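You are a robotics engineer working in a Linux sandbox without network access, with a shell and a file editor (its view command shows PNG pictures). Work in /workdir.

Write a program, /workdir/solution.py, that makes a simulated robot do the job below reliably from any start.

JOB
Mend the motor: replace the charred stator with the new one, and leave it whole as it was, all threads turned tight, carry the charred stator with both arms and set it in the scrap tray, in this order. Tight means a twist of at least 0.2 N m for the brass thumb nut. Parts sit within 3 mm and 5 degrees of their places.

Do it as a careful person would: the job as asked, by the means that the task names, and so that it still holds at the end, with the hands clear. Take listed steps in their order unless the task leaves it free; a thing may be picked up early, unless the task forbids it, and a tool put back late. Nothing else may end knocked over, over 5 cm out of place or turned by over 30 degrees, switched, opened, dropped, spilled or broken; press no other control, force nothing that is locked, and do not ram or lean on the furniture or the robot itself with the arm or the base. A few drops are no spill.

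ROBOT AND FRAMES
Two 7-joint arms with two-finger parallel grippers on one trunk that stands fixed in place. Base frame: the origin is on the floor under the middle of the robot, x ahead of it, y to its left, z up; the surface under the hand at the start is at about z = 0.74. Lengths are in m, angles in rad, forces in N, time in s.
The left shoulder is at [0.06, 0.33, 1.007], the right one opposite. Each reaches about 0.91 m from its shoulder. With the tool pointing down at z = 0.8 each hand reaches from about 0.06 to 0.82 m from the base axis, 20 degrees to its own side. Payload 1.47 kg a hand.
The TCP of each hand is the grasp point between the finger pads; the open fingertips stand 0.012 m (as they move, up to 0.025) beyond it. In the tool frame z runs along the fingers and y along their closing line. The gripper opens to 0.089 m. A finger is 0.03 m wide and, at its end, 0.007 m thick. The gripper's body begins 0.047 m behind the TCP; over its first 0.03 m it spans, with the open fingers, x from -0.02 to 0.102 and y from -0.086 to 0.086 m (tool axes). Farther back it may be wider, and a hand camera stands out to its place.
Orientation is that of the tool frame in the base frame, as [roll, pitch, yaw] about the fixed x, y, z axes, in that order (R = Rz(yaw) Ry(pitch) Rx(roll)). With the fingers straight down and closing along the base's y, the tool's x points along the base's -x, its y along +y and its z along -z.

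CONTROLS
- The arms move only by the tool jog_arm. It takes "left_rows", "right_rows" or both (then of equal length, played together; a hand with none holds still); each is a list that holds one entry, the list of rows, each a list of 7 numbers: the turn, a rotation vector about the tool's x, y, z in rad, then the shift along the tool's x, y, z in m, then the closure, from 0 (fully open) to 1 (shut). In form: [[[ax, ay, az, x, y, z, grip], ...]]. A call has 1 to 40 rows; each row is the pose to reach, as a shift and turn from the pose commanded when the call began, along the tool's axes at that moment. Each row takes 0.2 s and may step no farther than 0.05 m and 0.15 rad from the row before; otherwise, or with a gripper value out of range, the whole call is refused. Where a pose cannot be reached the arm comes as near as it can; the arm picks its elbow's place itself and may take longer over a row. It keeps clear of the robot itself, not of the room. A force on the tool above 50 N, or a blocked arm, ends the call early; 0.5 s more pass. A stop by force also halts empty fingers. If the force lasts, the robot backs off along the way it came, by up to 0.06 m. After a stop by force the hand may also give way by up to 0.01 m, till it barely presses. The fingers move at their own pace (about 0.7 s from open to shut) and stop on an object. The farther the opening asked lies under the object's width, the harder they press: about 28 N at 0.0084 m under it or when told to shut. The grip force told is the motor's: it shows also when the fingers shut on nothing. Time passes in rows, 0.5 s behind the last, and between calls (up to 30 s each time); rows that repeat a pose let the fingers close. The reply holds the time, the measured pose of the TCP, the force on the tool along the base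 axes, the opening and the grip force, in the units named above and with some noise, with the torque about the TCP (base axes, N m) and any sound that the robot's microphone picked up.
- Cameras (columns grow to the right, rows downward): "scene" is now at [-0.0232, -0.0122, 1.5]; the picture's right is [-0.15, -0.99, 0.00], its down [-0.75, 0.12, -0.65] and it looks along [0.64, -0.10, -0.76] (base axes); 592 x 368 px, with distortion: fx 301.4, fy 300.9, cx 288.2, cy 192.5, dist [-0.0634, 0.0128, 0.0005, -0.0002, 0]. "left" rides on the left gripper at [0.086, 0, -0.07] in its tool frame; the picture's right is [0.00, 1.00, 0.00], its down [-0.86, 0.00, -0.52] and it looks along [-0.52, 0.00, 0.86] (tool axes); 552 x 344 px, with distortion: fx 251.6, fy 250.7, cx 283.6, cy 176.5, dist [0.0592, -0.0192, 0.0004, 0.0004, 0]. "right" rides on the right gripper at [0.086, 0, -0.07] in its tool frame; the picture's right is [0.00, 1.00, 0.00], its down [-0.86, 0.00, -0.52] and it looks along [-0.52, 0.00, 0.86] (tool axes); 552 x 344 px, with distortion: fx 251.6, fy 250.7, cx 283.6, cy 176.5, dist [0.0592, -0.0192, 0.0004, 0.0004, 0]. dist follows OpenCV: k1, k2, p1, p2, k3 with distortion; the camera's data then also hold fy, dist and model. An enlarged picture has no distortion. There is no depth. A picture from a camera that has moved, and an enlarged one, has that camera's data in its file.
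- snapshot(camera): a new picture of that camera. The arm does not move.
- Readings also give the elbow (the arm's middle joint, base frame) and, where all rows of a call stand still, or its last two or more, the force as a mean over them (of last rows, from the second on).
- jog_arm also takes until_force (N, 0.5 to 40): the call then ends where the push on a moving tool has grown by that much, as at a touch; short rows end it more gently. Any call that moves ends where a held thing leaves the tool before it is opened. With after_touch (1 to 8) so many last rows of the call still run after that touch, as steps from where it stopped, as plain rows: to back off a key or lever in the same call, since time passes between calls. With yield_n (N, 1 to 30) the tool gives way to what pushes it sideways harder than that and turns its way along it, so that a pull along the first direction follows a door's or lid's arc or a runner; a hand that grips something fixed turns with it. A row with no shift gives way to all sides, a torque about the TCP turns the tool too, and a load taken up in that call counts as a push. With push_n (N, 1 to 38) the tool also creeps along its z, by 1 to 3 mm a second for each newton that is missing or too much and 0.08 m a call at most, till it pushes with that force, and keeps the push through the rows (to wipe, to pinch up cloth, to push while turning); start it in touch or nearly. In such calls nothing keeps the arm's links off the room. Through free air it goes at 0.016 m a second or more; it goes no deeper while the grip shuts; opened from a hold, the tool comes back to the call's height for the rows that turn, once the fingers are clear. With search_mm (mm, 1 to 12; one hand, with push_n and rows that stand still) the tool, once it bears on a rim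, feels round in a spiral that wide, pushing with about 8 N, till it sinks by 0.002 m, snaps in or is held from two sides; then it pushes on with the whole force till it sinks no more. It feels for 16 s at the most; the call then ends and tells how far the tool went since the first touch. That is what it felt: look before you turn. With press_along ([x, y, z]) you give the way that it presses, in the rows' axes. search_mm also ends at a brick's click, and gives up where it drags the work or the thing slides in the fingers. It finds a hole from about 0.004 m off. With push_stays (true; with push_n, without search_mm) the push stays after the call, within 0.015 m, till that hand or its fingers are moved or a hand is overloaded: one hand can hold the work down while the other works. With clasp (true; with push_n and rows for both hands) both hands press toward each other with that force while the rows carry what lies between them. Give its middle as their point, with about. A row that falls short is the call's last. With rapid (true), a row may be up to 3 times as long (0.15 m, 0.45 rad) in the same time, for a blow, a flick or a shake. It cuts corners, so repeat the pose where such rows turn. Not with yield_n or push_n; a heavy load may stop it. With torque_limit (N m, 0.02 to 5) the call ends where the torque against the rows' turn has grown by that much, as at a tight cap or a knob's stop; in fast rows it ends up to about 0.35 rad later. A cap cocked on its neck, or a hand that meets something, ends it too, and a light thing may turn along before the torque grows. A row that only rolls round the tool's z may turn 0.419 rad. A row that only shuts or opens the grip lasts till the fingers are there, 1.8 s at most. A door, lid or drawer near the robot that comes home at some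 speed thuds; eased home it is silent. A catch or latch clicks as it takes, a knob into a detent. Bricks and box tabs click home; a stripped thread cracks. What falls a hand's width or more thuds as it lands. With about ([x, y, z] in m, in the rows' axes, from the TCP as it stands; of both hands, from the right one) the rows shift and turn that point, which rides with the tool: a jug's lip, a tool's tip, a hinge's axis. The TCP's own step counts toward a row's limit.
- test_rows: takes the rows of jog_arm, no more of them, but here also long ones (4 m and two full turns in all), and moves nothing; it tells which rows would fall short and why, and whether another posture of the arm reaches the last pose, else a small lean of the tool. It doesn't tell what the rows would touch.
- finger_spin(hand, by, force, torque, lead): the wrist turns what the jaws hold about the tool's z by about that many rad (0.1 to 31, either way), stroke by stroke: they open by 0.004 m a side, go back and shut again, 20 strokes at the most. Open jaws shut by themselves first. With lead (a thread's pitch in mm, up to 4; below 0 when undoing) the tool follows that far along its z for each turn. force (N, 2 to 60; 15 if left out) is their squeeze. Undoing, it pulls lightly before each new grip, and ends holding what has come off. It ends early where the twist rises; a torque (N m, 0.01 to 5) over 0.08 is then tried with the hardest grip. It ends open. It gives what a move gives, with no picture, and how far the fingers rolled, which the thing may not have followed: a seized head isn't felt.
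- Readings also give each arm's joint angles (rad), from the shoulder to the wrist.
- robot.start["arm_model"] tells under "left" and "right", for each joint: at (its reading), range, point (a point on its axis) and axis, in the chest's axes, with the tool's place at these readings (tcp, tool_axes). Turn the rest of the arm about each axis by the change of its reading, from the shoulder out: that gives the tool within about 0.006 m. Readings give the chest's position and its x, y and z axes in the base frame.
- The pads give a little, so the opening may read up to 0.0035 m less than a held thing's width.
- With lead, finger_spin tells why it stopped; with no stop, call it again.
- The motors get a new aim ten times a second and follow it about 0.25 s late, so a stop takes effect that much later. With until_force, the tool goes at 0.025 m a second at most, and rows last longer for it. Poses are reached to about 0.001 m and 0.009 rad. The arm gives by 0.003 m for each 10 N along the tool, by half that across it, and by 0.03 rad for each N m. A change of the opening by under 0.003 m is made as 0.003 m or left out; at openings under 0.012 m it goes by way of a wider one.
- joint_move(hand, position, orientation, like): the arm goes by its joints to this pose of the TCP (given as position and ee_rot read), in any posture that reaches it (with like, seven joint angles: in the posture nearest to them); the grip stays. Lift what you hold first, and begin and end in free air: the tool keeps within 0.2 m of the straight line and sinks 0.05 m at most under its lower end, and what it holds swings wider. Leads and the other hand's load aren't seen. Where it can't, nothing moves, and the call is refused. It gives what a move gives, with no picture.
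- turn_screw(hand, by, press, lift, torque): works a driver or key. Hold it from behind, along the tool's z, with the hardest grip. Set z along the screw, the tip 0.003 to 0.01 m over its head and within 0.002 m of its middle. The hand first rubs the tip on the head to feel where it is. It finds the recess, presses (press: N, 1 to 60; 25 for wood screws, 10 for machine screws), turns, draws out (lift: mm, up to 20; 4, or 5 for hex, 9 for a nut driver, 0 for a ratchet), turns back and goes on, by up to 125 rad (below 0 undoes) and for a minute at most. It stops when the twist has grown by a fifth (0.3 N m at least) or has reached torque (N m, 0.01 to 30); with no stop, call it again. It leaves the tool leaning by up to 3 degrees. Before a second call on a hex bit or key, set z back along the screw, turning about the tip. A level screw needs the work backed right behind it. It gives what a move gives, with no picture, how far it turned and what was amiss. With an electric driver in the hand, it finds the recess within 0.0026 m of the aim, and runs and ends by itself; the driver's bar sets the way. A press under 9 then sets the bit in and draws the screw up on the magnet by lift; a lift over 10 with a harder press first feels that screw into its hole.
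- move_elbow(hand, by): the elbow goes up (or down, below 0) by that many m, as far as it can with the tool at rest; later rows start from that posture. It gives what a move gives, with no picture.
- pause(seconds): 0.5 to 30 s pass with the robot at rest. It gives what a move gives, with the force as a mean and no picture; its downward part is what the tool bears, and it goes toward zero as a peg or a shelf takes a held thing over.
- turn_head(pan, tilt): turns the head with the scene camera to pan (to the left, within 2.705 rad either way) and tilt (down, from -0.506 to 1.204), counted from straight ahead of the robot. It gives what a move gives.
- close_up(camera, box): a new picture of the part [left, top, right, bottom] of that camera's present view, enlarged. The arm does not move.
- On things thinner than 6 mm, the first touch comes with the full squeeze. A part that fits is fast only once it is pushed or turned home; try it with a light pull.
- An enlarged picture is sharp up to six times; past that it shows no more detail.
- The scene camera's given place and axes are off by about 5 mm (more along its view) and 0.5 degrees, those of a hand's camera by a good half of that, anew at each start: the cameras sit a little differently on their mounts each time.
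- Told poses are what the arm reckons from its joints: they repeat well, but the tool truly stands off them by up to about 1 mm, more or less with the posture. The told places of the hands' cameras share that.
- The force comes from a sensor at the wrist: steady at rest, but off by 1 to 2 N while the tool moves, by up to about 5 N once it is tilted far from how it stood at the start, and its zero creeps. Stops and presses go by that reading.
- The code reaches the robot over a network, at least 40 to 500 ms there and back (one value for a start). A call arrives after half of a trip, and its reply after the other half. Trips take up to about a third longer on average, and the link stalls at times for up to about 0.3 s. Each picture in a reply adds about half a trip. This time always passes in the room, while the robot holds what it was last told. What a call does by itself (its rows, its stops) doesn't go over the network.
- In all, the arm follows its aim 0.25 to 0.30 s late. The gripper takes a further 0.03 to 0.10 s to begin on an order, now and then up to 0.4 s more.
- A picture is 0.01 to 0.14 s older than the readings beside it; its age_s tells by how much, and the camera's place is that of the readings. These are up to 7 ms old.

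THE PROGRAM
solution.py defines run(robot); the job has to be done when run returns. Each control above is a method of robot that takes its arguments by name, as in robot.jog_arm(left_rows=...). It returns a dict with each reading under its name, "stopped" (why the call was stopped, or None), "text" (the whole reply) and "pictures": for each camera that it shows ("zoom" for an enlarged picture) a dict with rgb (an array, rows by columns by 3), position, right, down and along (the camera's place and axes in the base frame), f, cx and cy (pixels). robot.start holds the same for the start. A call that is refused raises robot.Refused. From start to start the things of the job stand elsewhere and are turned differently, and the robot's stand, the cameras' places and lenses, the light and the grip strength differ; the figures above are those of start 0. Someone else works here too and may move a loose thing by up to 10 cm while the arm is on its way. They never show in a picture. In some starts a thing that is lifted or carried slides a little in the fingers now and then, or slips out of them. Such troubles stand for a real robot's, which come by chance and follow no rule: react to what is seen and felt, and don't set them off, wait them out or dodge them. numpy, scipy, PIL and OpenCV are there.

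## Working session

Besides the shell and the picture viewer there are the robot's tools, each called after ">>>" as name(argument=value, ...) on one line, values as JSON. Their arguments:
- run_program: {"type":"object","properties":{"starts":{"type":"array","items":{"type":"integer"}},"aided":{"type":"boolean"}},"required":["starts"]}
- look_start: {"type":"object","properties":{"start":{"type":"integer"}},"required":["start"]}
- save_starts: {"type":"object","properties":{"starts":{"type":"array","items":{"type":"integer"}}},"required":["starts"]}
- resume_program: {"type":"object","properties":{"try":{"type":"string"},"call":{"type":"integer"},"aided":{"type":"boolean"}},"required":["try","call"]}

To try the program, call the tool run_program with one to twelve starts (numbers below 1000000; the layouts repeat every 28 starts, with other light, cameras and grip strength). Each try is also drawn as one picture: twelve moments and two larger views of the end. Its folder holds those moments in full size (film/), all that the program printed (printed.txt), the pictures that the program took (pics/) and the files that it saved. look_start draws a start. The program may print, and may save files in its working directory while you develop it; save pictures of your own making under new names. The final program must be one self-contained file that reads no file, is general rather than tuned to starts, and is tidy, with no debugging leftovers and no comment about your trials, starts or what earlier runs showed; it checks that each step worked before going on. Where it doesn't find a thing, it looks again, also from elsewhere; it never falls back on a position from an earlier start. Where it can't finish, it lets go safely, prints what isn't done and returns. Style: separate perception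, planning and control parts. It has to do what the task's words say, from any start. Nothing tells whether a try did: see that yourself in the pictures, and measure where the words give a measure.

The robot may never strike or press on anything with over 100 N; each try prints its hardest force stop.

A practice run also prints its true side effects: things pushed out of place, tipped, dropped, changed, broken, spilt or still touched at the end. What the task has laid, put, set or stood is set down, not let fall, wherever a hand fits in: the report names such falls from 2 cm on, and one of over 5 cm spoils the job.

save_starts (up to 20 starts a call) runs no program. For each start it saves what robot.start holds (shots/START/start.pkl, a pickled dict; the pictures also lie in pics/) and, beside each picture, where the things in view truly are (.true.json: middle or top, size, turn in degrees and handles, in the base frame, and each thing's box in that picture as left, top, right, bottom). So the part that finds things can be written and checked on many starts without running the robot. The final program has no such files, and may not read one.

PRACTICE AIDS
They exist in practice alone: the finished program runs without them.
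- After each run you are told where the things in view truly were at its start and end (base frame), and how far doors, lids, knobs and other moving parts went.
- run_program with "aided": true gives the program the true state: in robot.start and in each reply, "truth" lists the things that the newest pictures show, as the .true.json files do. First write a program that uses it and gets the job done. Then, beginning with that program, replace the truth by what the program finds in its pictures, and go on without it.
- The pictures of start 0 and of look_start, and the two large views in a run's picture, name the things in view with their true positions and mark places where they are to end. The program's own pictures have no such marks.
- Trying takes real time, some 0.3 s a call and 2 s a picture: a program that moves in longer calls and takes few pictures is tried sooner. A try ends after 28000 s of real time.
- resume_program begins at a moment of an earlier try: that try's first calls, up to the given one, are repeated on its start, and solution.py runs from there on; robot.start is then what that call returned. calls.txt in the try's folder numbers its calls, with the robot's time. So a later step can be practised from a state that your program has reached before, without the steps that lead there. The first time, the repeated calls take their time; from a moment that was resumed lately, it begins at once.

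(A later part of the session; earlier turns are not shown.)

```bash
cd /workdir && cat src/30_control.py
```

```text
# ------------------------------------------------------------------------------------------------
# Control
# ------------------------------------------------------------------------------------------------

class Slip(Trouble):
    """The fingers do not have the thing as they should have it."""


class Short(Trouble):
    """An arm did not get as far as it was told to go."""


class Arm:
    """One arm: it turns poses into rows, and keeps count of the pose that was last commanded."""

    def __init__(self, rig, hand):
        self.rig, self.hand, self.width, self.mount = rig, hand, OPEN, np.zeros(6)
        self.resting, axes = False, self.axes
        self.command = self.position, axes
        heading = bearing(hand, self.position) + SIDE[hand] * self.read("joint angles")[6]
        heading += wrap(np.arctan2(axes[0, 1], -axes[1, 1]) - heading)
        self.aim = Pose(self.position, heading, np.arcsin(axes[:, 2] @ unit(heading)))
        self.lens = rig.reply["pictures"][hand]
        self.lens_place = (self.lens["position"] - self.position) @ axes
        self.lens_axes = {name: self.lens[name] @ axes for name in ("right", "down", "along")}

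    def read(self, name):
        return np.array(self.rig.reply[f"{self.hand}_{name}"], float)

    @property
    def position(self):
        return self.read("position")

    @property
    def axes(self):
        return Rotation.from_euler("xyz", self.read("ee_rot")).as_matrix()

    @property
    def force(self):
        return self.read("mean force" if f"{self.hand}_mean force" in self.rig.reply else "force")

    def error(self, pose):
        """The shift and the turn from this pose to the measured one."""
        return self.position - pose.position, Rotation.from_matrix(self.axes @ pose.axes.T).as_rotvec()

    def misses(self, pose):
        shift, turn = self.error(pose)
        return np.linalg.norm(shift) > 0.008 or np.linalg.norm(turn) > 0.06

    def rows(self, path, lead):
        """The rows for a path, which is a list of poses with the opening at each. The way to the
        first pose is split into lead rows."""
        origin, axes = self.command
        rows, turn = [], np.zeros(3)
        for pose, width in path:
            short = Rotation.from_matrix(axes.T @ pose.axes).as_rotvec()
            long = short * (1 - 2 * np.pi / max(np.linalg.norm(short), 1e-6))
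            turn = min((short, long), key=lambda option: np.linalg.norm(option - turn))
            rows.append([float(x) for x in (*turn, *((pose.position - origin) @ axes), 1 - width / OPEN)])
        return [[x * k / lead for x in rows[0][:6]] + rows[0][6:] for k in range(1, lead)] + rows

    def arrive(self, path, stopped):
        """Take note of where a call left the arm: at the path's end, or where it was stopped."""
        poses = [self.aim] + [pose for pose, _ in path]
        self.aim, self.width = path[-1]
        if stopped:
            position, axes = self.position, self.axes
            self.aim = min((a.blend(b, share) for a, b in zip(poses, poses[1:]) for share in np.linspace(0, 1, 11)),
                           key=lambda p: np.linalg.norm(p.position - position) + 0.02 * np.linalg.norm(p.axes - axes))
            if "row's line" not in stopped:
                self.aim, self.command = Pose(position, *self.aim.angles), (position, axes)
                return
        self.command = self.aim.position, self.aim.axes

    def line(self, goal, step=0.04, width=None, start=None):
        start = start or self.aim
        count = int(np.ceil(max(np.linalg.norm(goal.position - start.position) / step,
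                                np.abs(goal.angles - start.angles).sum() / 0.13, 1)))
        return [(start.blend(goal, k / count), self.width if width is None else width) for k in range(1, count + 1)]

    def route(self, goal, width=None):
        """A path that rises, crosses above all that stands on the table, and comes down."""
        height = min(max(self.aim.position[2], goal.position[2]), TRAVEL_Z)
        if apart(self.aim.position, goal.position) > 0.1 or np.abs(goal.angles - self.aim.angles).max() > 0.2 \
                or height < TRAVEL_Z - 0.04:
            height = TRAVEL_Z
        over = [pose.shifted(max(height - pose.position[2], 0) * UP) for pose in (self.aim, goal)]
        path = []
        for start, end in zip([self.aim] + over, over + [goal]):
            if np.any(start.position != end.position) or end is goal or np.any(start.angles != end.angles):
                path += self.line(end, 0.03, width, start)
        return [(within_reach(self.hand, pose), opening) for pose, opening in path]

    def go(self, goal, width=None):
        path = self.route(goal, width)
        self.rig.play({self: path + path[-1:]})

    def travel(self, goal, width=None, plain=False):
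        """Go to a pose. If the arm falls short, or ends up twisted where it should be plain, it is
        straightened and goes again."""
        if self.resting:
            self.straighten()
        try:
            self.go(goal, width)
            joints = self.read("joint angles")
            if not plain or (abs(joints[2]) < 1.6 and abs(joints[4]) < 2.2):
                return
        except Short:
            pass
        self.straighten()
        self.go(goal, width)

    def straighten(self):
        """Undo the twist that the arm's joints gather as they go. At this pose the upper arm stands
        upright, so the joints can turn against each other while the tool stays where it is."""
        robot, pose = self.rig.robot, Pose([0.53, 0.33 * SIDE[self.hand], 1.0], 0.0)
        self.resting = False
        with suppress(Short):
            self.go(pose)
        if self.misses(pose) or np.abs(self.read("joint angles")[::2]).max() > 0.7:
            robot.move_elbow(hand=self.hand, by=0.3)
            self.rig.reply = robot.joint_move(hand=self.hand, position=pose.position.tolist(),
                                              orientation=[np.pi, 0.0, 0.0], like=[0, 0, 0, 2.0, 0, 1.2, 0])
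            self.aim, self.command = pose, (pose.position, pose.axes)

    def trim(self, shift, turn):
        """Count part of an error as an error of the command, which the next rows then make good."""
        self.command = (self.command[0] + 0.6 * np.clip(shift, -0.004, 0.004),
                        Rotation.from_rotvec(0.6 * np.clip(turn, -0.02, 0.02)).as_matrix() @ self.command[1])

    def view(self, point=None, radius=None):
        """A new view of the hand's camera, enlarged round the point if one is given."""
        if point is not None:
            lens = dict(self.lens, position=self.position + self.axes @ self.lens_place,
                        **{name: self.axes @ axis for name, axis in self.lens_axes.items()})
            view, size = View(lens, self.mount), np.array(lens["rgb"].shape[1::-1])
            half = size / 2 * max(2 * radius / view.pixel_size(point) / size[1], 1 / 5)
            if half[1] < 0.4 * size[1]:
                middle = np.clip(view.project(point), half, size - half)
                box = [int(x) for x in (*(middle - half), *(middle + half))]
                return View(self.rig.robot.close_up(camera=self.hand, box=box)["pictures"]["zoom"], self.mount)
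        return View(self.rig.picture(self.hand), self.mount)


class Rig:
    """The robot with its two arms."""

    def __init__(self, robot):
        self.robot, self.reply, self.astray = robot, robot.start, False
        self.arms = {hand: Arm(self, hand) for hand in SIDE}

    def picture(self, camera):
        return self.robot.snapshot(camera=camera)["pictures"][camera]

    def play(self, paths, **options):
        """Play the arms' paths together; true if they ended at a touch that was asked for."""
        length = max(len(path) for path in paths.values())
        paths = {arm: path + path[-1:] * (length - len(path)) for arm, path in paths.items()}
        for first in range(0, length, 37):
            parts = {arm: path[first:first + 37] for arm, path in paths.items()}
            rows = {f"{arm.hand}_rows": [arm.rows(part, 4 if self.astray else 1)] for arm, part in parts.items()}
            self.reply = self.robot.jog_arm(**rows, **options)
            stopped = self.reply["stopped"]
            short = "out of reach" in self.reply["text"] and any(arm.misses(part[-1][0]) for arm, part in parts.items())
            for arm, part in parts.items():
                arm.arrive(part, stopped or ("out of reach" if short else None))
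            touched = bool(stopped) and "asked" in stopped
            self.astray = not touched and bool(stopped or short)
            if touched:
                return True
            if stopped:
                raise (Slip if "left the tool" in stopped else Trouble)(stopped.split(";")[0])
            if short:
                raise Short("an arm does not reach its place")
        return False

    def stand(self, arms, rows=1):
        self.play({arm: [(arm.aim, arm.width)] * rows for arm in arms})

    def settle(self, arms):
        """Correct the commands till the free arms stand where they are meant to."""
        for _ in range(3):
            errors = {arm: arm.error(arm.aim) for arm in arms}
            if all(np.abs(shift).max() < 0.0004 and np.abs(turn).max() < 0.005 for shift, turn in errors.values()):
                return
            for arm in arms:
                arm.trim(*errors[arm])
            self.stand(arms)
        if any(arm.misses(arm.aim) for arm in arms):
            raise Short("an arm does not come to its place")

    def withdraw(self, *hands):
        """Bring these hands back beside the trunk, where they are out of the way and out of sight."""
        arms = [self.arms[hand] for hand in hands if not self.arms[hand].resting]
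        goals = {arm: Pose([0.27, 0.39 * SIDE[arm.hand], 1.02], np.clip(arm.aim.angles[0], -2.0, 2.0)) for arm in arms}
        try:
            if arms:
                self.play({arm: arm.route(goals[arm], OPEN) for arm in arms})
        except Short:
            for arm in arms:
                arm.travel(goals[arm], OPEN)
        for arm in arms:
            arm.resting = True

    def use(self, hand):
        """This hand's arm, with the other one out of its way."""
        self.withdraw(other_hand(hand))
        return self.arms[hand]


class Hold:
    """A thing in one hand or in both. It is steered by its top and by its heading."""

    def __init__(self, rig, grip, top, heading):
        self.rig, self.top, self.heading = rig, np.array(top), heading
        self.pinches = {rig.arms[pinch.hand]: pinch for pinch in grip}
        self.origin, self.peak_z = (grip, self.top, heading), self.top[2]
        self.tare, self.shut, self.taken = np.zeros(3), False, False

    @property
    def hand(self):
        return next(iter(self.pinches)).hand

    @property
    def force(self):
        return sum(arm.force for arm in self.pinches) - self.tare

    def _width(self, arm):
        return 0.0 if self.shut else self.pinches[arm].opening

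    def _follow(self, places, **options):
        """Move through places, each a top and a heading; true if a touch ended the move."""
        paths = {arm: [(pinch.pose(*place), self._width(arm)) for place in places]
                 for arm, pinch in self.pinches.items()}
        try:
            return self.rig.play(paths, **options)
        finally:
            self._take_note()

    def _take_note(self):
        arm, pinch = next(iter(self.pinches.items()))
        self.heading = arm.aim.angles[0] - pinch.turn
        self.top = np.mean([arm.aim.position - pinch.pose(np.zeros(3), self.heading).position
                            for arm, pinch in self.pinches.items()], 0)
        self.peak_z = max(self.peak_z, self.top[2])

    def move(self, top=None, heading=None, step=0.01, turn=0.135, **options):
        top, heading = self.top if top is None else top, self.heading if heading is None else heading
        count = int(np.ceil(max(np.linalg.norm(top - self.top) / step, abs(heading - self.heading) / turn, 1)))
        return self._follow([(self.top + k / count * (top - self.top), self.heading + k / count * (heading - self.heading))
                             for k in range(1, count + 1)], **options)

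    def jaws(self, shut):
        self.shut = shut
        self._follow([(self.top, self.heading)])

    @property
    def error(self):
        """How far the thing stands from where it is meant to, by the arms' own reckoning."""
        return np.mean([arm.error(arm.aim)[0] for arm in self.pinches], 0)

    def trim(self):
        """Correct the commands for the next move; two hands on one thing get the same correction."""
        shift = self.error
        for arm in self.pinches:
            arm.trim(shift, arm.error(arm.aim)[1] if len(self.pinches) == 1 else np.zeros(3))

    @property
    def firm(self):
        """Whether the openings say that the thing is between the fingers."""
        return all(abs(arm.read("gripper_width") - pinch.width) < 0.0045 for arm, pinch in self.pinches.items())

    def check(self):
        if not self.firm:
            raise Slip("the fingers have not got hold of it")

    def _approach(self):
        """Bring the open fingers to a little way before the thing; gives the poses at the thing."""
        poses = {arm: pinch.pose(self.top, self.heading) for arm, pinch in self.pinches.items()}
        for arm in sorted(poses, key=lambda a: a.aim.position[0], reverse=True):
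            arm.travel(poses[arm].backed(0.06), self._width(arm), plain=True)
        self.rig.settle(list(poses))
        return poses

    def drag(self, goal):
        """Rest the fingertips on the thing's top and draw it to the goal."""
        z = self.top[2]
        self._approach()
        self._take_note()
        if not self.lower(z + 0.008, 3.0, 0.004) and self.lower(z - 0.008, 5.0):
            self.move(at_height(goal, self.top[2]), step=0.004)

    def take(self):
        """Come in along the fingers, feeling for anything in the way, and shut them."""
        poses = self._approach()
        if self.rig.play({arm: arm.line(pose, 0.005) for arm, pose in poses.items()}, until_force=5):
            if any(np.linalg.norm(arm.position - pose.position) > 0.004 for arm, pose in poses.items()):
                raise Slip("something is in the fingers' way")
        self.rig.settle(list(poses))
        self.rig.stand(poses, 3)
        self.tare = self.tare + self.force
        self.jaws(True)
        self.check()
        self.taken = True

    def release(self):
        """Open the fingers and draw them back along their own axis."""
        self.shut = False
        self.rig.play({arm: [(arm.aim, self._width(arm))] * 2 + arm.line(arm.aim.backed(0.06), 0.012, self._width(arm))
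                       for arm in self.pinches})

    def weigh(self):
        self.rig.stand(self.pinches, 3)
        return -self.force[2]

    def lift(self, z, weight=0.0):
        """Raise the thing straight up to this height; a heavy one is weighed as soon as it is off."""
        self.move(self.top + 0.012 * UP, step=0.002)
        if weight and not 0.8 * weight - 1 < self.weigh() < 1.2 * weight + 3:
            raise Slip("the hands do not bear its weight")
        self.move(at_height(self.top, z), step=0.006)
        self.check()

    def carry(self, top, heading, grip=()):
        """Bring the thing there: one hand goes over the top of all things, two hands go up to that
        height and straight across. With another grip the hand takes on that grip's lean."""
        self.pinches.update({self.rig.arms[pinch.hand]: pinch for pinch in grip})
        if len(self.pinches) > 1:
            if top[2] > self.top[2] + 0.001:
                self.move(at_height(self.top, top[2]), step=0.004)
            self.move(top, heading, step=0.012, turn=0.05)
        else:
            (arm, pinch), = self.pinches.items()
            try:
                arm.travel(pinch.pose(top, heading), plain=True)
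            finally:
                self._take_note()
        self.check()

    def lower(self, z, force=2.5, step=0.0012):
        """Go straight down toward this height; true if the thing touched before it got there."""
        return self.move(at_height(self.top, z), step=step, until_force=force)

    def set_down(self, z):
        """Lower the thing till it stands, which should be with its top at this height."""
        touched = self.lower(z + 0.01, 3.0, 0.004) or self.lower(z - 0.01, 3.0, 0.0015)
        if not touched or abs(self.top[2] - z) > 0.012:
            raise Trouble("it does not stand where it should")

    def creep(self, z, force=2.5, stages=(0.004, 0.002, 0.0)):
        """Lower the thing to this height in stages, so that the arms' drag is made good on the way."""
        for stage in stages:
            if z + stage < self.top[2] - 0.0005:
                if self.lower(z + stage, force, 0.003):
                    return True
                self.trim()
        return False

    def feed(self, gate, shifts, force=2.5):
        """Lower the thing past the height at which it could catch. If it does, try it shifted: the
        way in which a chamfer pushed it if one did, else by the next of the shifts."""
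        places, free = [self.top + shift for shift in shifts[1:]], self.force
        for count in range(len(shifts) + 8):
            if not (self.creep(gate + 0.002, force, (0.0,) if count else (0.004, 0.002, 0.0))
                    or self.lower(gate - 0.0045, force)) or self.top[2] < gate - 0.0035:
                return
            side = at_height(self.force - free, 0.0)
            if np.linalg.norm(side) > 1.4:
                places.insert(0, self.top + 0.001 * side / np.linalg.norm(side))
            if not places:
                break
            over = max(self.top[2], gate) + 0.004
            self._follow([(at_height(place, over), self.heading) for place in (self.top, places.pop(0))])
            self.check()
            free = self.force
        raise Slip("it does not go in")

    def stroke(self, heading, z, **options):
        """Turn a nut to this heading while following it to this height."""
        upright = not any(pinch.lean for pinch in self.pinches.values())
        return self.move(at_height(self.top, z), heading, turn=0.41 if upright or options.get("rapid") else 0.135,
                         **options)

    def regrip(self, heading, z):
        """Open, turn back to this heading and shut again. The side force that the nut puts on the
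        fingers tells where its axis is, and the hand gives way to it."""
        force = self.force
        self.jaws(False)
        self._give_way(force - self.force)
        self.stroke(heading, z)
        force = self.force
        self.jaws(True)
        self.check()
        self._give_way(self.force - force)

    def _give_way(self, force):
        self.top = self.top + 0.00012 * at_height(np.clip(force, -5, 5), 0.0)

    def comes_free(self):
        """Pull lightly; if the thing holds fast, go back."""
        top = self.top
        if not self.move(top + 0.0055 * UP, step=0.001, until_force=4):
            return True
        self.move(top)
        return False

    def twist(self, heading):
        """Turn on to this heading in small steps; gives the greatest twist that the nut took."""
        (arm, pinch), = self.pinches.items()
        twists = []
        for angle in np.linspace(self.heading, heading, int(abs(heading - self.heading) / 0.055))[1:]:
            self.move(heading=angle)
            twists.append((arm.read("moment") + np.cross(arm.position - self.top, self.force))[2])
        return np.convolve(twists, [0.5, 0.5], "valid").max()
```

```bash
cd /workdir && cat src/40_job.py
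```

```text
# ------------------------------------------------------------------------------------------------
# The job
# ------------------------------------------------------------------------------------------------

class Job:
    """The steps of the job. Each looks for its things anew, does its work and checks the outcome."""

    def __init__(self, robot):
        self.rig, self.bench, self.hold, self.held = Rig(robot), None, None, None
        self.tray_shift, self.block, self.doubts = np.zeros(3), None, []

    def steps(self):
        return ([("find the things", self.survey), ("make room", self.make_room)]
                + [(f"take off nut {k + 1}", lambda k=k: self.take_off_nut(k)) for k in range(3)]
                + [("take off the cover", self.take_off_cover), ("take off the bearing", self.take_off_bearing),
                   ("take out the charred stator", self.take_out_stator), ("fit the new stator", self.fit_stator),
                   ("fit the bearing", self.fit_bearing), ("fit the cover", self.fit_cover)]
                + [(f"fit and tighten nut {k + 1}", lambda k=k: self.fit_nut(k)) for k in range(3)]
                + [("set the charred stator in the tray", self.scrap), ("put things back", self.put_back)])

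    def attempt(self, step):
        """Run a step; where a thing slips, clear the hands and begin the step again."""
        for last in (False, False, False, True):
            try:
                return step()
            except Slip as slip:
                if last:
                    raise
                print(f"Trying again, as {slip}.")
                self.give_back()

    # Looking

    def stereo(self, arm, rings, guess, span):
        """The thing's place from two enlarged views from above, or None."""
        rays, target = [], guess
        for aside in (-0.04, 0.04):
            arm.travel(look_pose(arm.hand, target, aside=aside), OPEN)
            view = arm.view(guess, span + max(ring[0] for ring in rings) + 0.003)
            guess = find_rings(view, rings, guess, span)
            if guess is None:
                return None
            rays.append((view.position, guess))
        place = at_height(np.mean([point for _, point in rays], 0), crossing(rays)[2])
        return place if abs(place[2] - target[2]) < 0.025 else None

    def wide_views(self, arm, guess):
        """Views of all round the guess, each from another side, for as long as they are asked for."""
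        for rise, aside in ((0.04, 0.0), (0.06, 0.07), (0.06, -0.07), (0.1, 0.0)):
            arm.travel(look_pose(arm.hand, guess, rise, aside), OPEN)
            yield arm.view()

    def find(self, hand, rings, guess, rough=None, others=(), near=True):
        """The thing's place. If it is not near the guess, wider views search for its rough shape."""
        arm = self.rig.use(hand)
        place = self.stereo(arm, rings, guess, 0.014) if near else None
        if place is not None:
            return place
        for view in self.wide_views(arm, guess):
            seen = find_rings(view, rough or rings, guess, SEARCH, others)
            place = None if seen is None else self.stereo(arm, rings, seen, 0.014)
            if place is not None:
                return place
        raise Trouble("a part is nowhere to be seen")

    def find_motor(self, hand, empty=False):
        """The top of the motor's shaft, or of its rim if it is empty."""
        bench = self.bench
        rings, rough, z = (HOUSING, HOUSING, RIM_Z) if empty else (SHAFT_END, MOTOR, SHAFT_Z)
        place = self.find(hand, rings, at_height(bench.motor, z), rough)
        if apart(place, bench.motor) > 0.006:
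            arm = self.rig.arms[hand]
            arm.travel(look_pose(hand, place))
            nuts = not any(name in bench.parked for name in range(3))
            bench.yaw += wrap(find_triad(arm.view(), NUT if nuts else STUD, at_height(place, NUT_Z if nuts else STUD_Z))
                              - bench.yaw, THIRD)
        bench.motor = at_height(place, SHAFT_Z)
        return place

    def find_on_circle(self, hand, rings, index, z):
        """The top of a nut or stud of the motor."""
        for _ in range(3):
            guess = triad(self.bench.motor, self.bench.yaw, z)[index]
            place = self.stereo(self.rig.use(hand), rings, guess, 0.007)
            if place is not None and abs(place[2] - z) < 0.004:
                return at_height(place, z)
            self.find_motor(hand)
        raise Trouble("a stud is not where it should be")

    def find_stator(self, name, near=True):
        """The top of a stator that stands on the table, on its block or in the tray."""
        guess = self.bench.stators[name]
        place = self.find(nearer_hand(guess), SHAFT_END, guess, STATOR, [self.bench.motor], near)
        z = min((guess[2], STAND_Z), key=lambda height: abs(place[2] - height))
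        self.bench.stators[name] = at_height(place, z)
        return self.bench.stators[name]

    def find_bearing(self, hand):
        guess = self.bench.parked["bearing"]
        self.bench.parked["bearing"] = at_height(self.find(hand, BEARING, guess), guess[2])
        return self.bench.parked["bearing"]

    def find_nut(self, hand, index):
        """A nut on the table. One that was moved may stand on its head or lie on its side."""
        arm, parked = self.rig.use(hand), self.bench.parked
        guess = parked[index]
        others = [top for name, top in parked.items() if name != index]
        others += triad(self.bench.motor, self.bench.yaw, NUT_Z)

        def standing(rings, seen, axis):
            top = None if seen is None else self.stereo(arm, rings, seen, 0.014)
            if top is not None and abs(top[2] - guess[2]) < 0.007:
                return Nut(at_height(top, TABLE_Z + NUT_HEIGHT / 2), axis)

        def lying(seen):
            if seen is not None:
                arm.travel(look_pose(hand, seen.middle))
                return find_lying_nut(arm.view(seen.middle, 0.04), seen.middle, 0.012)

        def looks():
            yield standing(NUT, guess, UP)
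            for view in self.wide_views(arm, guess):
                for rings, axis in ((UPTURNED_NUT, -UP), (NUT, UP)):
                    yield standing(rings, find_rings(view, rings, guess, SEARCH, others), axis)
                yield lying(find_lying_nut(view, guess, SEARCH, others))

        nut = next(filter(None, looks()), None)
        if nut is None:
            raise Trouble("a nut is nowhere to be seen")
        parked[index] = at_height(nut.middle, guess[2])
        return nut

    def find_tray(self):
        arm, guess = self.rig.use("left"), self.bench.tray
        for aside in (0.0, 0.0, 0.06, -0.06, 0.0):
            arm.travel(look_pose("left", guess.middle, 0.06, aside), OPEN)
            tray = find_tray(arm.view(), guess, 0.125, 0.5)
            if tray is not None and apart(tray.middle, guess.middle) < 0.02:
                self.bench.tray = tray
                return tray
            guess = tray or guess
        raise Trouble("the tray is nowhere to be seen")

    # Handling

    def take(self, grip, top, heading, name=None):
        """Take hold of a thing. A small part is named, so that it can be sought if it falls."""
        if len(grip) == 1:
            self.rig.use(grip[0].hand)
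        self.hold, self.held = Hold(self.rig, grip, top, heading), name
        self.hold.take()
        return self.hold

    def take_parked(self, name, pinch):
        top = self.bench.parked[name]
        return self.take((pinch,), top, free_heading(pinch, [top], self.bench.posts(top)), name)

    def release(self):
        hold, self.hold = self.hold, None
        hold.release()

    def put(self, pinch, top, heading):
        """Carry what one hand holds to a place, set it down there and let go."""
        self.hold.carry(top + 0.045 * UP, heading, (pinch,))
        self.hold.set_down(top[2])
        self.release()

    def give_back(self):
        """Set what is still held back where it was taken from."""
        hold = self.hold
        if hold is None:
            return
        grip, top, heading = hold.origin
        if hold.taken and hold.firm:
            if apart(hold.top, top) > 0.005:
                hold.carry(at_height(top, hold.peak_z), heading, grip)
            if not hold.lower(min(hold.top[2], top[2] + 0.015), 3.0, 0.004):
                hold.lower(top[2] - 0.005, 3.0)
        elif hold.taken and self.held is not None:
            height = BEARING_HEIGHT if self.held == "bearing" else NUT_HEIGHT
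            self.bench.parked[self.held] = at_height(hold.top, TABLE_Z + height)
        self.release()

    def park(self, pinch, height, *later):
        """Set the small part that is held on a free spot, which the later pinches reach too."""
        self.bench.parked.pop(self.held, None)
        spot = self.bench.plan_park((pinch, *later), height)
        self.put(pinch, spot, free_heading(pinch, [spot], self.bench.posts()))
        self.bench.parked[self.held] = spot

    def stand_nut(self, index, user):
        """Find a parked nut, and see to it that it stands on its stem in reach of this pinch."""
        bench, laid = self.bench, False
        for _ in range(5):
            nut = self.find_nut(user.hand, index)
            top = bench.parked[index]
            if nut.upright and effort((user,), [top], bearing(user.hand, top)) < REACH + 0.01:
                return
            if nut.lying:
                plan, merit = plan_lying(nut, STEM_PINCH, STEM_BACK, (0.0,), bench.posts(top))
                if merit < 0 and not laid:
                    self.lay_nut_free(index, nut)
                    laid = True
                    continue
                self.take(*plan, index)
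            else:
                self.take_parked(index, replace(NUT_PINCH if nut.upright else STEM_PINCH, hand=nearer_hand(top)))
            if not nut.upright:
                self.hand_over(nut.lying)
            self.park(replace(NUT_PINCH, hand=self.hold.hand), NUT_HEIGHT, user)
        raise Trouble("the nut does not stay on its stem")

    def lay_nut_free(self, index, nut):
        """Take a lying nut by its head, and lay it where there is room for fingers round its stem."""
        bench = self.bench
        (grip, top, heading), _ = plan_lying(nut, NUT_PINCH, -0.003, (0.0, np.pi), bench.posts(nut.middle))
        self.take(grip, top, heading, index)
        del bench.parked[index]
        spot = bench.plan_park(grip, top[2] - TABLE_Z)
        headings = bearing(self.hold.hand, spot) + np.array([-2.0, -1.5, -1.0, 1.0, 1.5, 2.0])
        self.put(*grip, spot, best_heading(grip, [spot], headings, bench.posts())[0])
        bench.parked[index] = at_height(spot, TABLE_Z + NUT_HEIGHT)

    def hand_over(self, lying):
        """Pass the nut that one hand holds by its stem to the other, which takes it by its head."""
        giver = self.hold
        (grip, top, heading), taking = plan_handover(*giver.pinches.values(), lying)
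        giver.carry(top, heading, grip)
        taker = Hold(self.rig, *taking)
        try:
            taker.take()
        except Trouble:
            taker.release()
            self.rig.withdraw(taker.hand)
            raise
        self.release()
        self.hold = taker
        self.rig.withdraw(giver.hand)

    def move_stator(self, top, goal, height):
        """Lift a stator with both hands and bring it over the goal at this height."""
        grip, first, last = plan_carry(top, goal, height, self.bench.posts(top, goal))
        hold = self.take(grip, top, first)
        hold.lift(height, STATOR_WEIGHT)
        hold.carry(at_height(goal, height), last)
        return hold

    def slide_tray(self, shift, order, slack):
        """Slide the tray by its near wall and by its left wall, each square to that wall."""
        goal = self.bench.tray.middle + shift
        for axis in 2 * order:
            tray = self.bench.tray
            way = (goal - tray.middle) @ tray.axes[axis] * tray.axes[axis]
            if np.linalg.norm(way) > slack:
                wall = at_height(tray.middle + (TRAY_HALF - TRAY_WALL / 2) * tray.axes[axis] * (2 * axis - 1), TRAY_RIM_Z)
                heading = tray.yaw + (1 - axis) * np.pi / 2
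                pinch = leaning(WALL_PINCH, [wall, wall + way], [heading])
                self.take((pinch,), wall, heading).move(wall + way, step=0.004)
                self.release()
                self.tray_shift = self.tray_shift + self.find_tray().middle - tray.middle
        if apart(self.bench.tray.middle, goal) > 2 * slack:
            raise Trouble("the tray does not slide to its place")

    # The steps

    def survey(self):
        """Find the things with the head's camera, then true the hands' cameras on the motor."""
        self.rig.withdraw(*SIDE)
        for pan, tilt in ((-0.08, 0.86), (0.15, 0.8), (-0.3, 0.8), (0.0, 1.0)):
            self.rig.reply = self.rig.robot.turn_head(pan=pan, tilt=tilt)
            survey = Survey(View(self.rig.picture("scene")))
            motor, tray = survey.motor(), survey.tray()
            stator = None if motor is None or tray is None else survey.stator([motor, tray.middle])
            if stator is not None:
                break
        else:
            raise Trouble("the motor, the new stator and the tray are not all to be seen")
        self.bench = Bench(at_height(motor, SHAFT_Z), at_height(stator, STAND_Z + BLOCK_LIFT), tray, survey.front_edge(motor))
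        self.true_camera("right", near=False)
        self.find_stator("new", near=False)
        self.true_camera("left")
        self.find_tray()

    def true_camera(self, hand, near=True):
        arm, bench = self.rig.use(hand), self.bench
        for rolls in ((0.0, 1.4, 0.7, -0.7, -1.4), (0.3, 1.0, 1.7, -0.4, -1.1, -1.8)):
            shaft = self.find(hand, SHAFT_END, bench.motor, MOTOR, near=near)
            arm.travel(look_pose(hand, shaft))
            yaw = find_triad(arm.view(), NUT, at_height(shaft, NUT_Z))
            pictures = []
            for roll in rolls:
                arm.travel(calibration_pose(hand, shaft, roll))
                pictures.append(self.rig.picture(hand))
            fit = fit_mount(pictures, at_height(shaft, SHAFT_Z), yaw)
            if fit is not None:
                arm.mount, bench.motor, bench.yaw = fit
                bench.front = bench.motor[0] - bench.depth
                return
        raise Trouble("the motor's nuts are not all to be seen")

    def make_room(self):
        """Bring the tray in reach of both hands, and keep spots free for the two stators."""
        legs, self.bench.kept["charred"] = self.bench.plan_tray()
        self.slide_tray(legs @ self.bench.tray.axes, (0, 1), 0.006)
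        self.bench.kept["new"] = self.bench.plan_stage()

    def take_off_nut(self, index):
        pinch, first, last = plan_strokes(triad(self.bench.motor, self.bench.yaw, NUT_Z)[index])
        if index not in self.bench.parked:
            self.unscrew(index, pinch, first, last)
            self.park(pinch, NUT_HEIGHT)
        self.stand_nut(index, pinch)

    def unscrew(self, index, pinch, first, last):
        hold = self.take((pinch,), self.find_on_circle(pinch.hand, NUT, index, NUT_Z), first)
        for turned in np.arange(last - first, 2 * THREAD_TURN, last - first):
            hold.stroke(last, NUT_Z + LEAD * min(turned, THREAD_TURN))
            if turned > THREAD_TURN - 2 and hold.comes_free():
                break
            hold.regrip(first, hold.top[2])
        else:
            raise Trouble("the nut does not come off")
        self.bench.note_stud(hold.top)
        self.held = index
        hold.move(at_height(hold.top, STUD_Z + NUT_HEIGHT + 0.008), step=0.003)

    def cover_pinch(self):
        return leaning(COVER_PINCH, [at_height(p, COVER_OFF_Z) for p in (self.bench.motor, self.bench.tray.middle)])

    def take_off_cover(self):
        """The empty tray serves as the cover's resting place."""
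        self.find_tray()
        pinch, hub = self.cover_pinch(), at_height(self.find_motor("left"), HUB_Z)
        self.take((pinch,), hub, bearing("left", hub)).lift(COVER_OFF_Z, COVER_WEIGHT)
        rest = at_height(self.bench.tray.middle, TRAY_FLOOR_Z + COVER_HEIGHT)
        self.put(pinch, rest, bearing("left", rest))
        self.bench.cover = at_height(self.find("left", COVER, rest), rest[2])

    def bearing_pinch(self):
        pinch = replace(BEARING_PINCH, hand=nearer_hand(self.bench.motor))
        return leaning(pinch, [at_height(self.bench.motor, BEARING_OFF_Z)])

    def take_off_bearing(self):
        pinch = self.bearing_pinch()
        if "bearing" not in self.bench.parked:
            top = at_height(self.find_motor(pinch.hand), BEARING_Z)
            self.take((pinch,), top, bearing(pinch.hand, top)).lift(BEARING_OFF_Z)
            self.held = "bearing"
            self.park(pinch, BEARING_HEIGHT)
        self.find_bearing(pinch.hand)

    def take_out_stator(self):
        spot = self.bench.kept["charred"]
        hold = self.move_stator(at_height(self.find_motor("right"), SHAFT_Z), spot, OVER_MOTOR_Z)
        hold.set_down(STAND_Z)
        self.release()
        self.bench.stators["charred"] = spot

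    def stage_stator(self):
        """The new stator's place. One hand cannot lift it, so where the left one does not reach it,
        the right one first draws it nearer, block and all."""
        for _ in range(4):
            top = self.find_stator("new")
            spot = self.bench.plan_stage()
            if spot is top:
                return top
            ahead = bearing("right", top)
            heading = ahead + wrap(direction(top, spot) + np.pi / 2 - ahead, np.pi)
            hold = self.take((leaning(SHAFT_PINCH, [top, spot], [heading]),), top, heading)
            self.block = top if self.block is None else self.block
            hold.move(hold.top + 0.005 * UP, step=0.002)
            hold.move(spot + 0.005 * UP + 0.004 * unit(direction(top, spot)), step=0.004)
            hold.move(spot, step=0.002)
            self.release()
            self.bench.stators["new"] = self.bench.kept["new"] = spot
        raise Trouble("the new stator cannot be brought in reach of both hands")

    def fit_stator(self):
        seat = at_height(self.find_motor("right", empty=True), SHAFT_Z)
        hold = self.move_stator(self.stage_stator(), seat, OVER_MOTOR_Z)
        hold.feed(SHAFT_Z + 0.026, spiral(0.002, 2), 3.0)
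        hold.feed(SHAFT_Z + 0.016, spiral(0.0012, 3), 3.0)
        hold.feed(SHAFT_Z + 0.0075, spiral(0.001, 1), 4.0)
        hold.lower(SHAFT_Z - 0.005, 4.0)
        self.release()
        self.bench.kept["new"] = self.bench.stators.pop("new")
        if abs(self.find_motor("right")[2] - SHAFT_Z) > 0.004:
            raise Trouble("the new stator is not seated")

    def fit_bearing(self):
        pinch = self.bearing_pinch()
        shaft = self.find_motor(pinch.hand)
        self.find_bearing(pinch.hand)
        hold = self.take_parked("bearing", pinch)
        hold.carry(at_height(shaft, BEARING_OFF_Z), bearing(pinch.hand, shaft))
        hold.feed(SHAFT_Z + BEARING_HEIGHT, spiral(0.0009, 3), 2.0)
        hold.feed(BEARING_Z + 0.0075, spiral(0.0007, 2), 4.0)
        hold.lower(BEARING_Z - 0.004, 4.0)
        self.release()
        del self.bench.parked["bearing"]

    def turn_of_cover(self, view, hub):
        """By how much the held cover has to turn to bring its holes over the studs."""
        flange, yaw = hub + (FLANGE_Z - HUB_Z) * UP, self.bench.yaw
        yaw += wrap(find_triad(view, HOLE, flange) - yaw, THIRD)
        yaw = triad_yaw(flange, yaw, [find_rings(view, HOLE, hole, 0.003) for hole in triad(flange, yaw, flange[2])])
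        if yaw is None or abs(yaw - self.bench.yaw) > 0.3:
            raise Slip("the cover's holes are not where they should be")
        return self.bench.yaw - yaw

    def fit_cover(self):
        arm, bench = self.rig.use("left"), self.bench
        shaft = self.find_motor("left")
        arm.travel(look_pose("left", shaft))
        studs = [find_rings(arm.view(stud, 0.012), STUD, stud, 0.005) for stud in triad(shaft, bench.yaw, STUD_Z)]
        yaw = triad_yaw(shaft, bench.yaw, studs)
        bench.yaw = bench.yaw if yaw is None else yaw

        hub = bench.cover = at_height(self.find("left", COVER, bench.cover), bench.cover[2])
        turn = bench.yaw - find_triad(arm.view(), HOLE, hub + (FLANGE_Z - HUB_Z) * UP)
        ahead, there = bearing("left", shaft), bearing("left", hub)
        hold = self.take((self.cover_pinch(),), hub, there + wrap(ahead - turn - there, THIRD))
        hold.lift(TRAY_RIM_Z + COVER_HEIGHT + 0.01, COVER_WEIGHT)
        hold.carry(at_height(shaft, COVER_OFF_Z), ahead)

        view = arm.view()
        hub = find_rings(view, COVER, hold.top + hold.error, 0.008)
        if hub is None:
            raise Slip("the cover does not sit in the hand as it should")
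        slack = hub - hold.top - hold.error
        hold.move(at_height(shaft - slack, COVER_OFF_Z), hold.heading + self.turn_of_cover(view, hub))
        hold.feed(SHAFT_Z + HUB_Z - BEARING_Z, spiral(0.0013, 2))
        middle, gate = hold.top, HUB_Z + STUD_Z - RIM_Z
        for shift in spiral(0.0008, 1) + spiral(0.0012, 1)[1:]:
            hold.move(at_height(middle + shift, hold.top[2]))
            if not (hold.creep(gate + 0.002) or hold.lower(gate - 0.005)) or hold.top[2] < gate - 0.004:
                break
            hold.move(at_height(hold.top, max(hold.top[2], gate) + 0.008), step=0.003)
            hold.move(heading=hold.heading + self.turn_of_cover(arm.view(), hold.top + hold.error + slack))
        else:
            raise Slip("the cover does not go over the studs")
        hold.feed(HUB_Z + 0.0075, spiral(0.0008, 2), 4.0)
        hold.lower(HUB_Z - 0.004, 4.0)
        self.release()
        if abs(self.find("left", COVER, at_height(shaft, HUB_Z))[2] - HUB_Z) > 0.004:
            raise Trouble("the cover is not seated")

    def fit_nut(self, index):
        pinch, last, first = plan_strokes(triad(self.bench.motor, self.bench.yaw, NUT_Z)[index])
        middle = (first + last) / 2
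        stud = self.find_on_circle(pinch.hand, STUD, index, STUD_Z)
        self.stand_nut(index, pinch)
        hold = self.take_parked(index, pinch)
        hold.carry(at_height(stud, STUD_Z + NUT_HEIGHT + 0.008), min(first, middle + 0.85))
        hold.feed(STUD_Z + NUT_HEIGHT, spiral(0.0011, 3), 2.0)
        hold.lower(NUT_Z + 0.003)
        del self.bench.parked[index]
        turned, caught = 0.0, False
        hold.stroke(max(last, middle - 0.85), hold.top[2] - 0.0012)
        for _ in range(int(2.5 * THREAD_TURN / (first - last))):
            hold.regrip(first, NUT_Z + LEAD * max(THREAD_TURN - turned, 0))
            turned += first - last
            hold.stroke(last, NUT_Z + LEAD * max(THREAD_TURN - turned, 0))
            if not caught and turned > 8:
                caught = not hold.comes_free()
                if not caught:
                    hold.lower(NUT_Z + 0.003, 4.0)
                    turned = 0.0
            if turned > THREAD_TURN + 1:
                break
        twist = 0.0
        for _ in range(6):
            for _ in range(2):
                hold.regrip(min(first, middle + 0.85), NUT_Z)
                hold.stroke(max(last, middle - 0.85), NUT_Z, rapid=True)
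            hold.regrip(middle + 0.5, NUT_Z)
            twist = max(twist, hold.twist(middle - 0.5))
            if twist > 1.2 * TIGHT:
                break
        self.bench.note_stud(hold.top)
        self.release()
        if twist < TIGHT:
            self.doubts.append(f"nut {index + 1} took a twist of no more than {twist:.2f} N m")

    def scrap(self):
        self.find_tray()
        legs, _ = self.bench.plan_tray()
        self.slide_tray(legs @ self.bench.tray.axes, (0, 1), 0.006)
        place = scrap_place(self.bench.tray)
        hold = self.move_stator(self.find_stator("charred"), place, OVER_TRAY_Z)
        hold.set_down(SCRAP_Z)
        self.release()
        self.bench.stators["charred"] = place
        if self.find_tray().distance(self.find_stator("charred")) > 0:
            raise Trouble("the charred stator is not in the tray")

    def put_back(self):
        """Slide the tray and the block back to where they stood, and clear the hands."""
        if np.linalg.norm(self.tray_shift) > FREE_SHIFT:
            self.slide_tray(-self.tray_shift, (1, 0), 0.018)
        if self.block is not None:
            self.slide_block(at_height(self.bench.kept["new"], BLOCK_Z), at_height(self.block, BLOCK_Z))
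        self.rig.withdraw(*SIDE)

    def slide_block(self, block, home):
        """The block is too wide to grip: two parted fingertips rest on it and draw it along."""
        for _ in range(4):
            if apart(block, home) < FREE_SHIFT:
                return
            block = at_height(self.find("right", BLOCK, block), BLOCK_Z)
            headings = bearing("right", block) + np.linspace(-2.4, 2.4, 33)
            heading, _ = best_heading((BLOCK_PINCH,), [block, home], headings, self.bench.posts())
            self.hold = Hold(self.rig, (BLOCK_PINCH,), block, heading)
            self.hold.drag(home)
            self.release()
            block = self.find("right", BLOCK, home)
        raise Trouble("the block does not slide back")

    def let_go(self):
        """Set down what is held on whatever lies under it, and clear the hands."""
        if self.hold is not None:
            if self.hold.shut:
                try:
                    self.hold.lower(self.hold.top[2] - 0.2, 3.0, 0.002)
                except Trouble:
                    pass
            self.release()
        self.rig.withdraw(*SIDE)


def run(robot):
    job = Job(robot)
    steps = job.steps()
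    for index, (name, step) in enumerate(steps):
        try:
            job.attempt(step)
        except (Trouble, robot.Refused) as trouble:
            print(f"Could not {name}: {trouble}.")
            print("Not done: " + ", ".join(name for name, _ in steps[index:]) + ".")
            try:
                job.let_go()
            except (Trouble, robot.Refused) as trouble:
                print(f"Could not clear the hands: {trouble}.")
            return
    if job.doubts:
        print("Not done as it should be: " + "; ".join(job.doubts) + ".")
    else:
        print("The motor is mended and the charred stator is in the scrap tray.")
```

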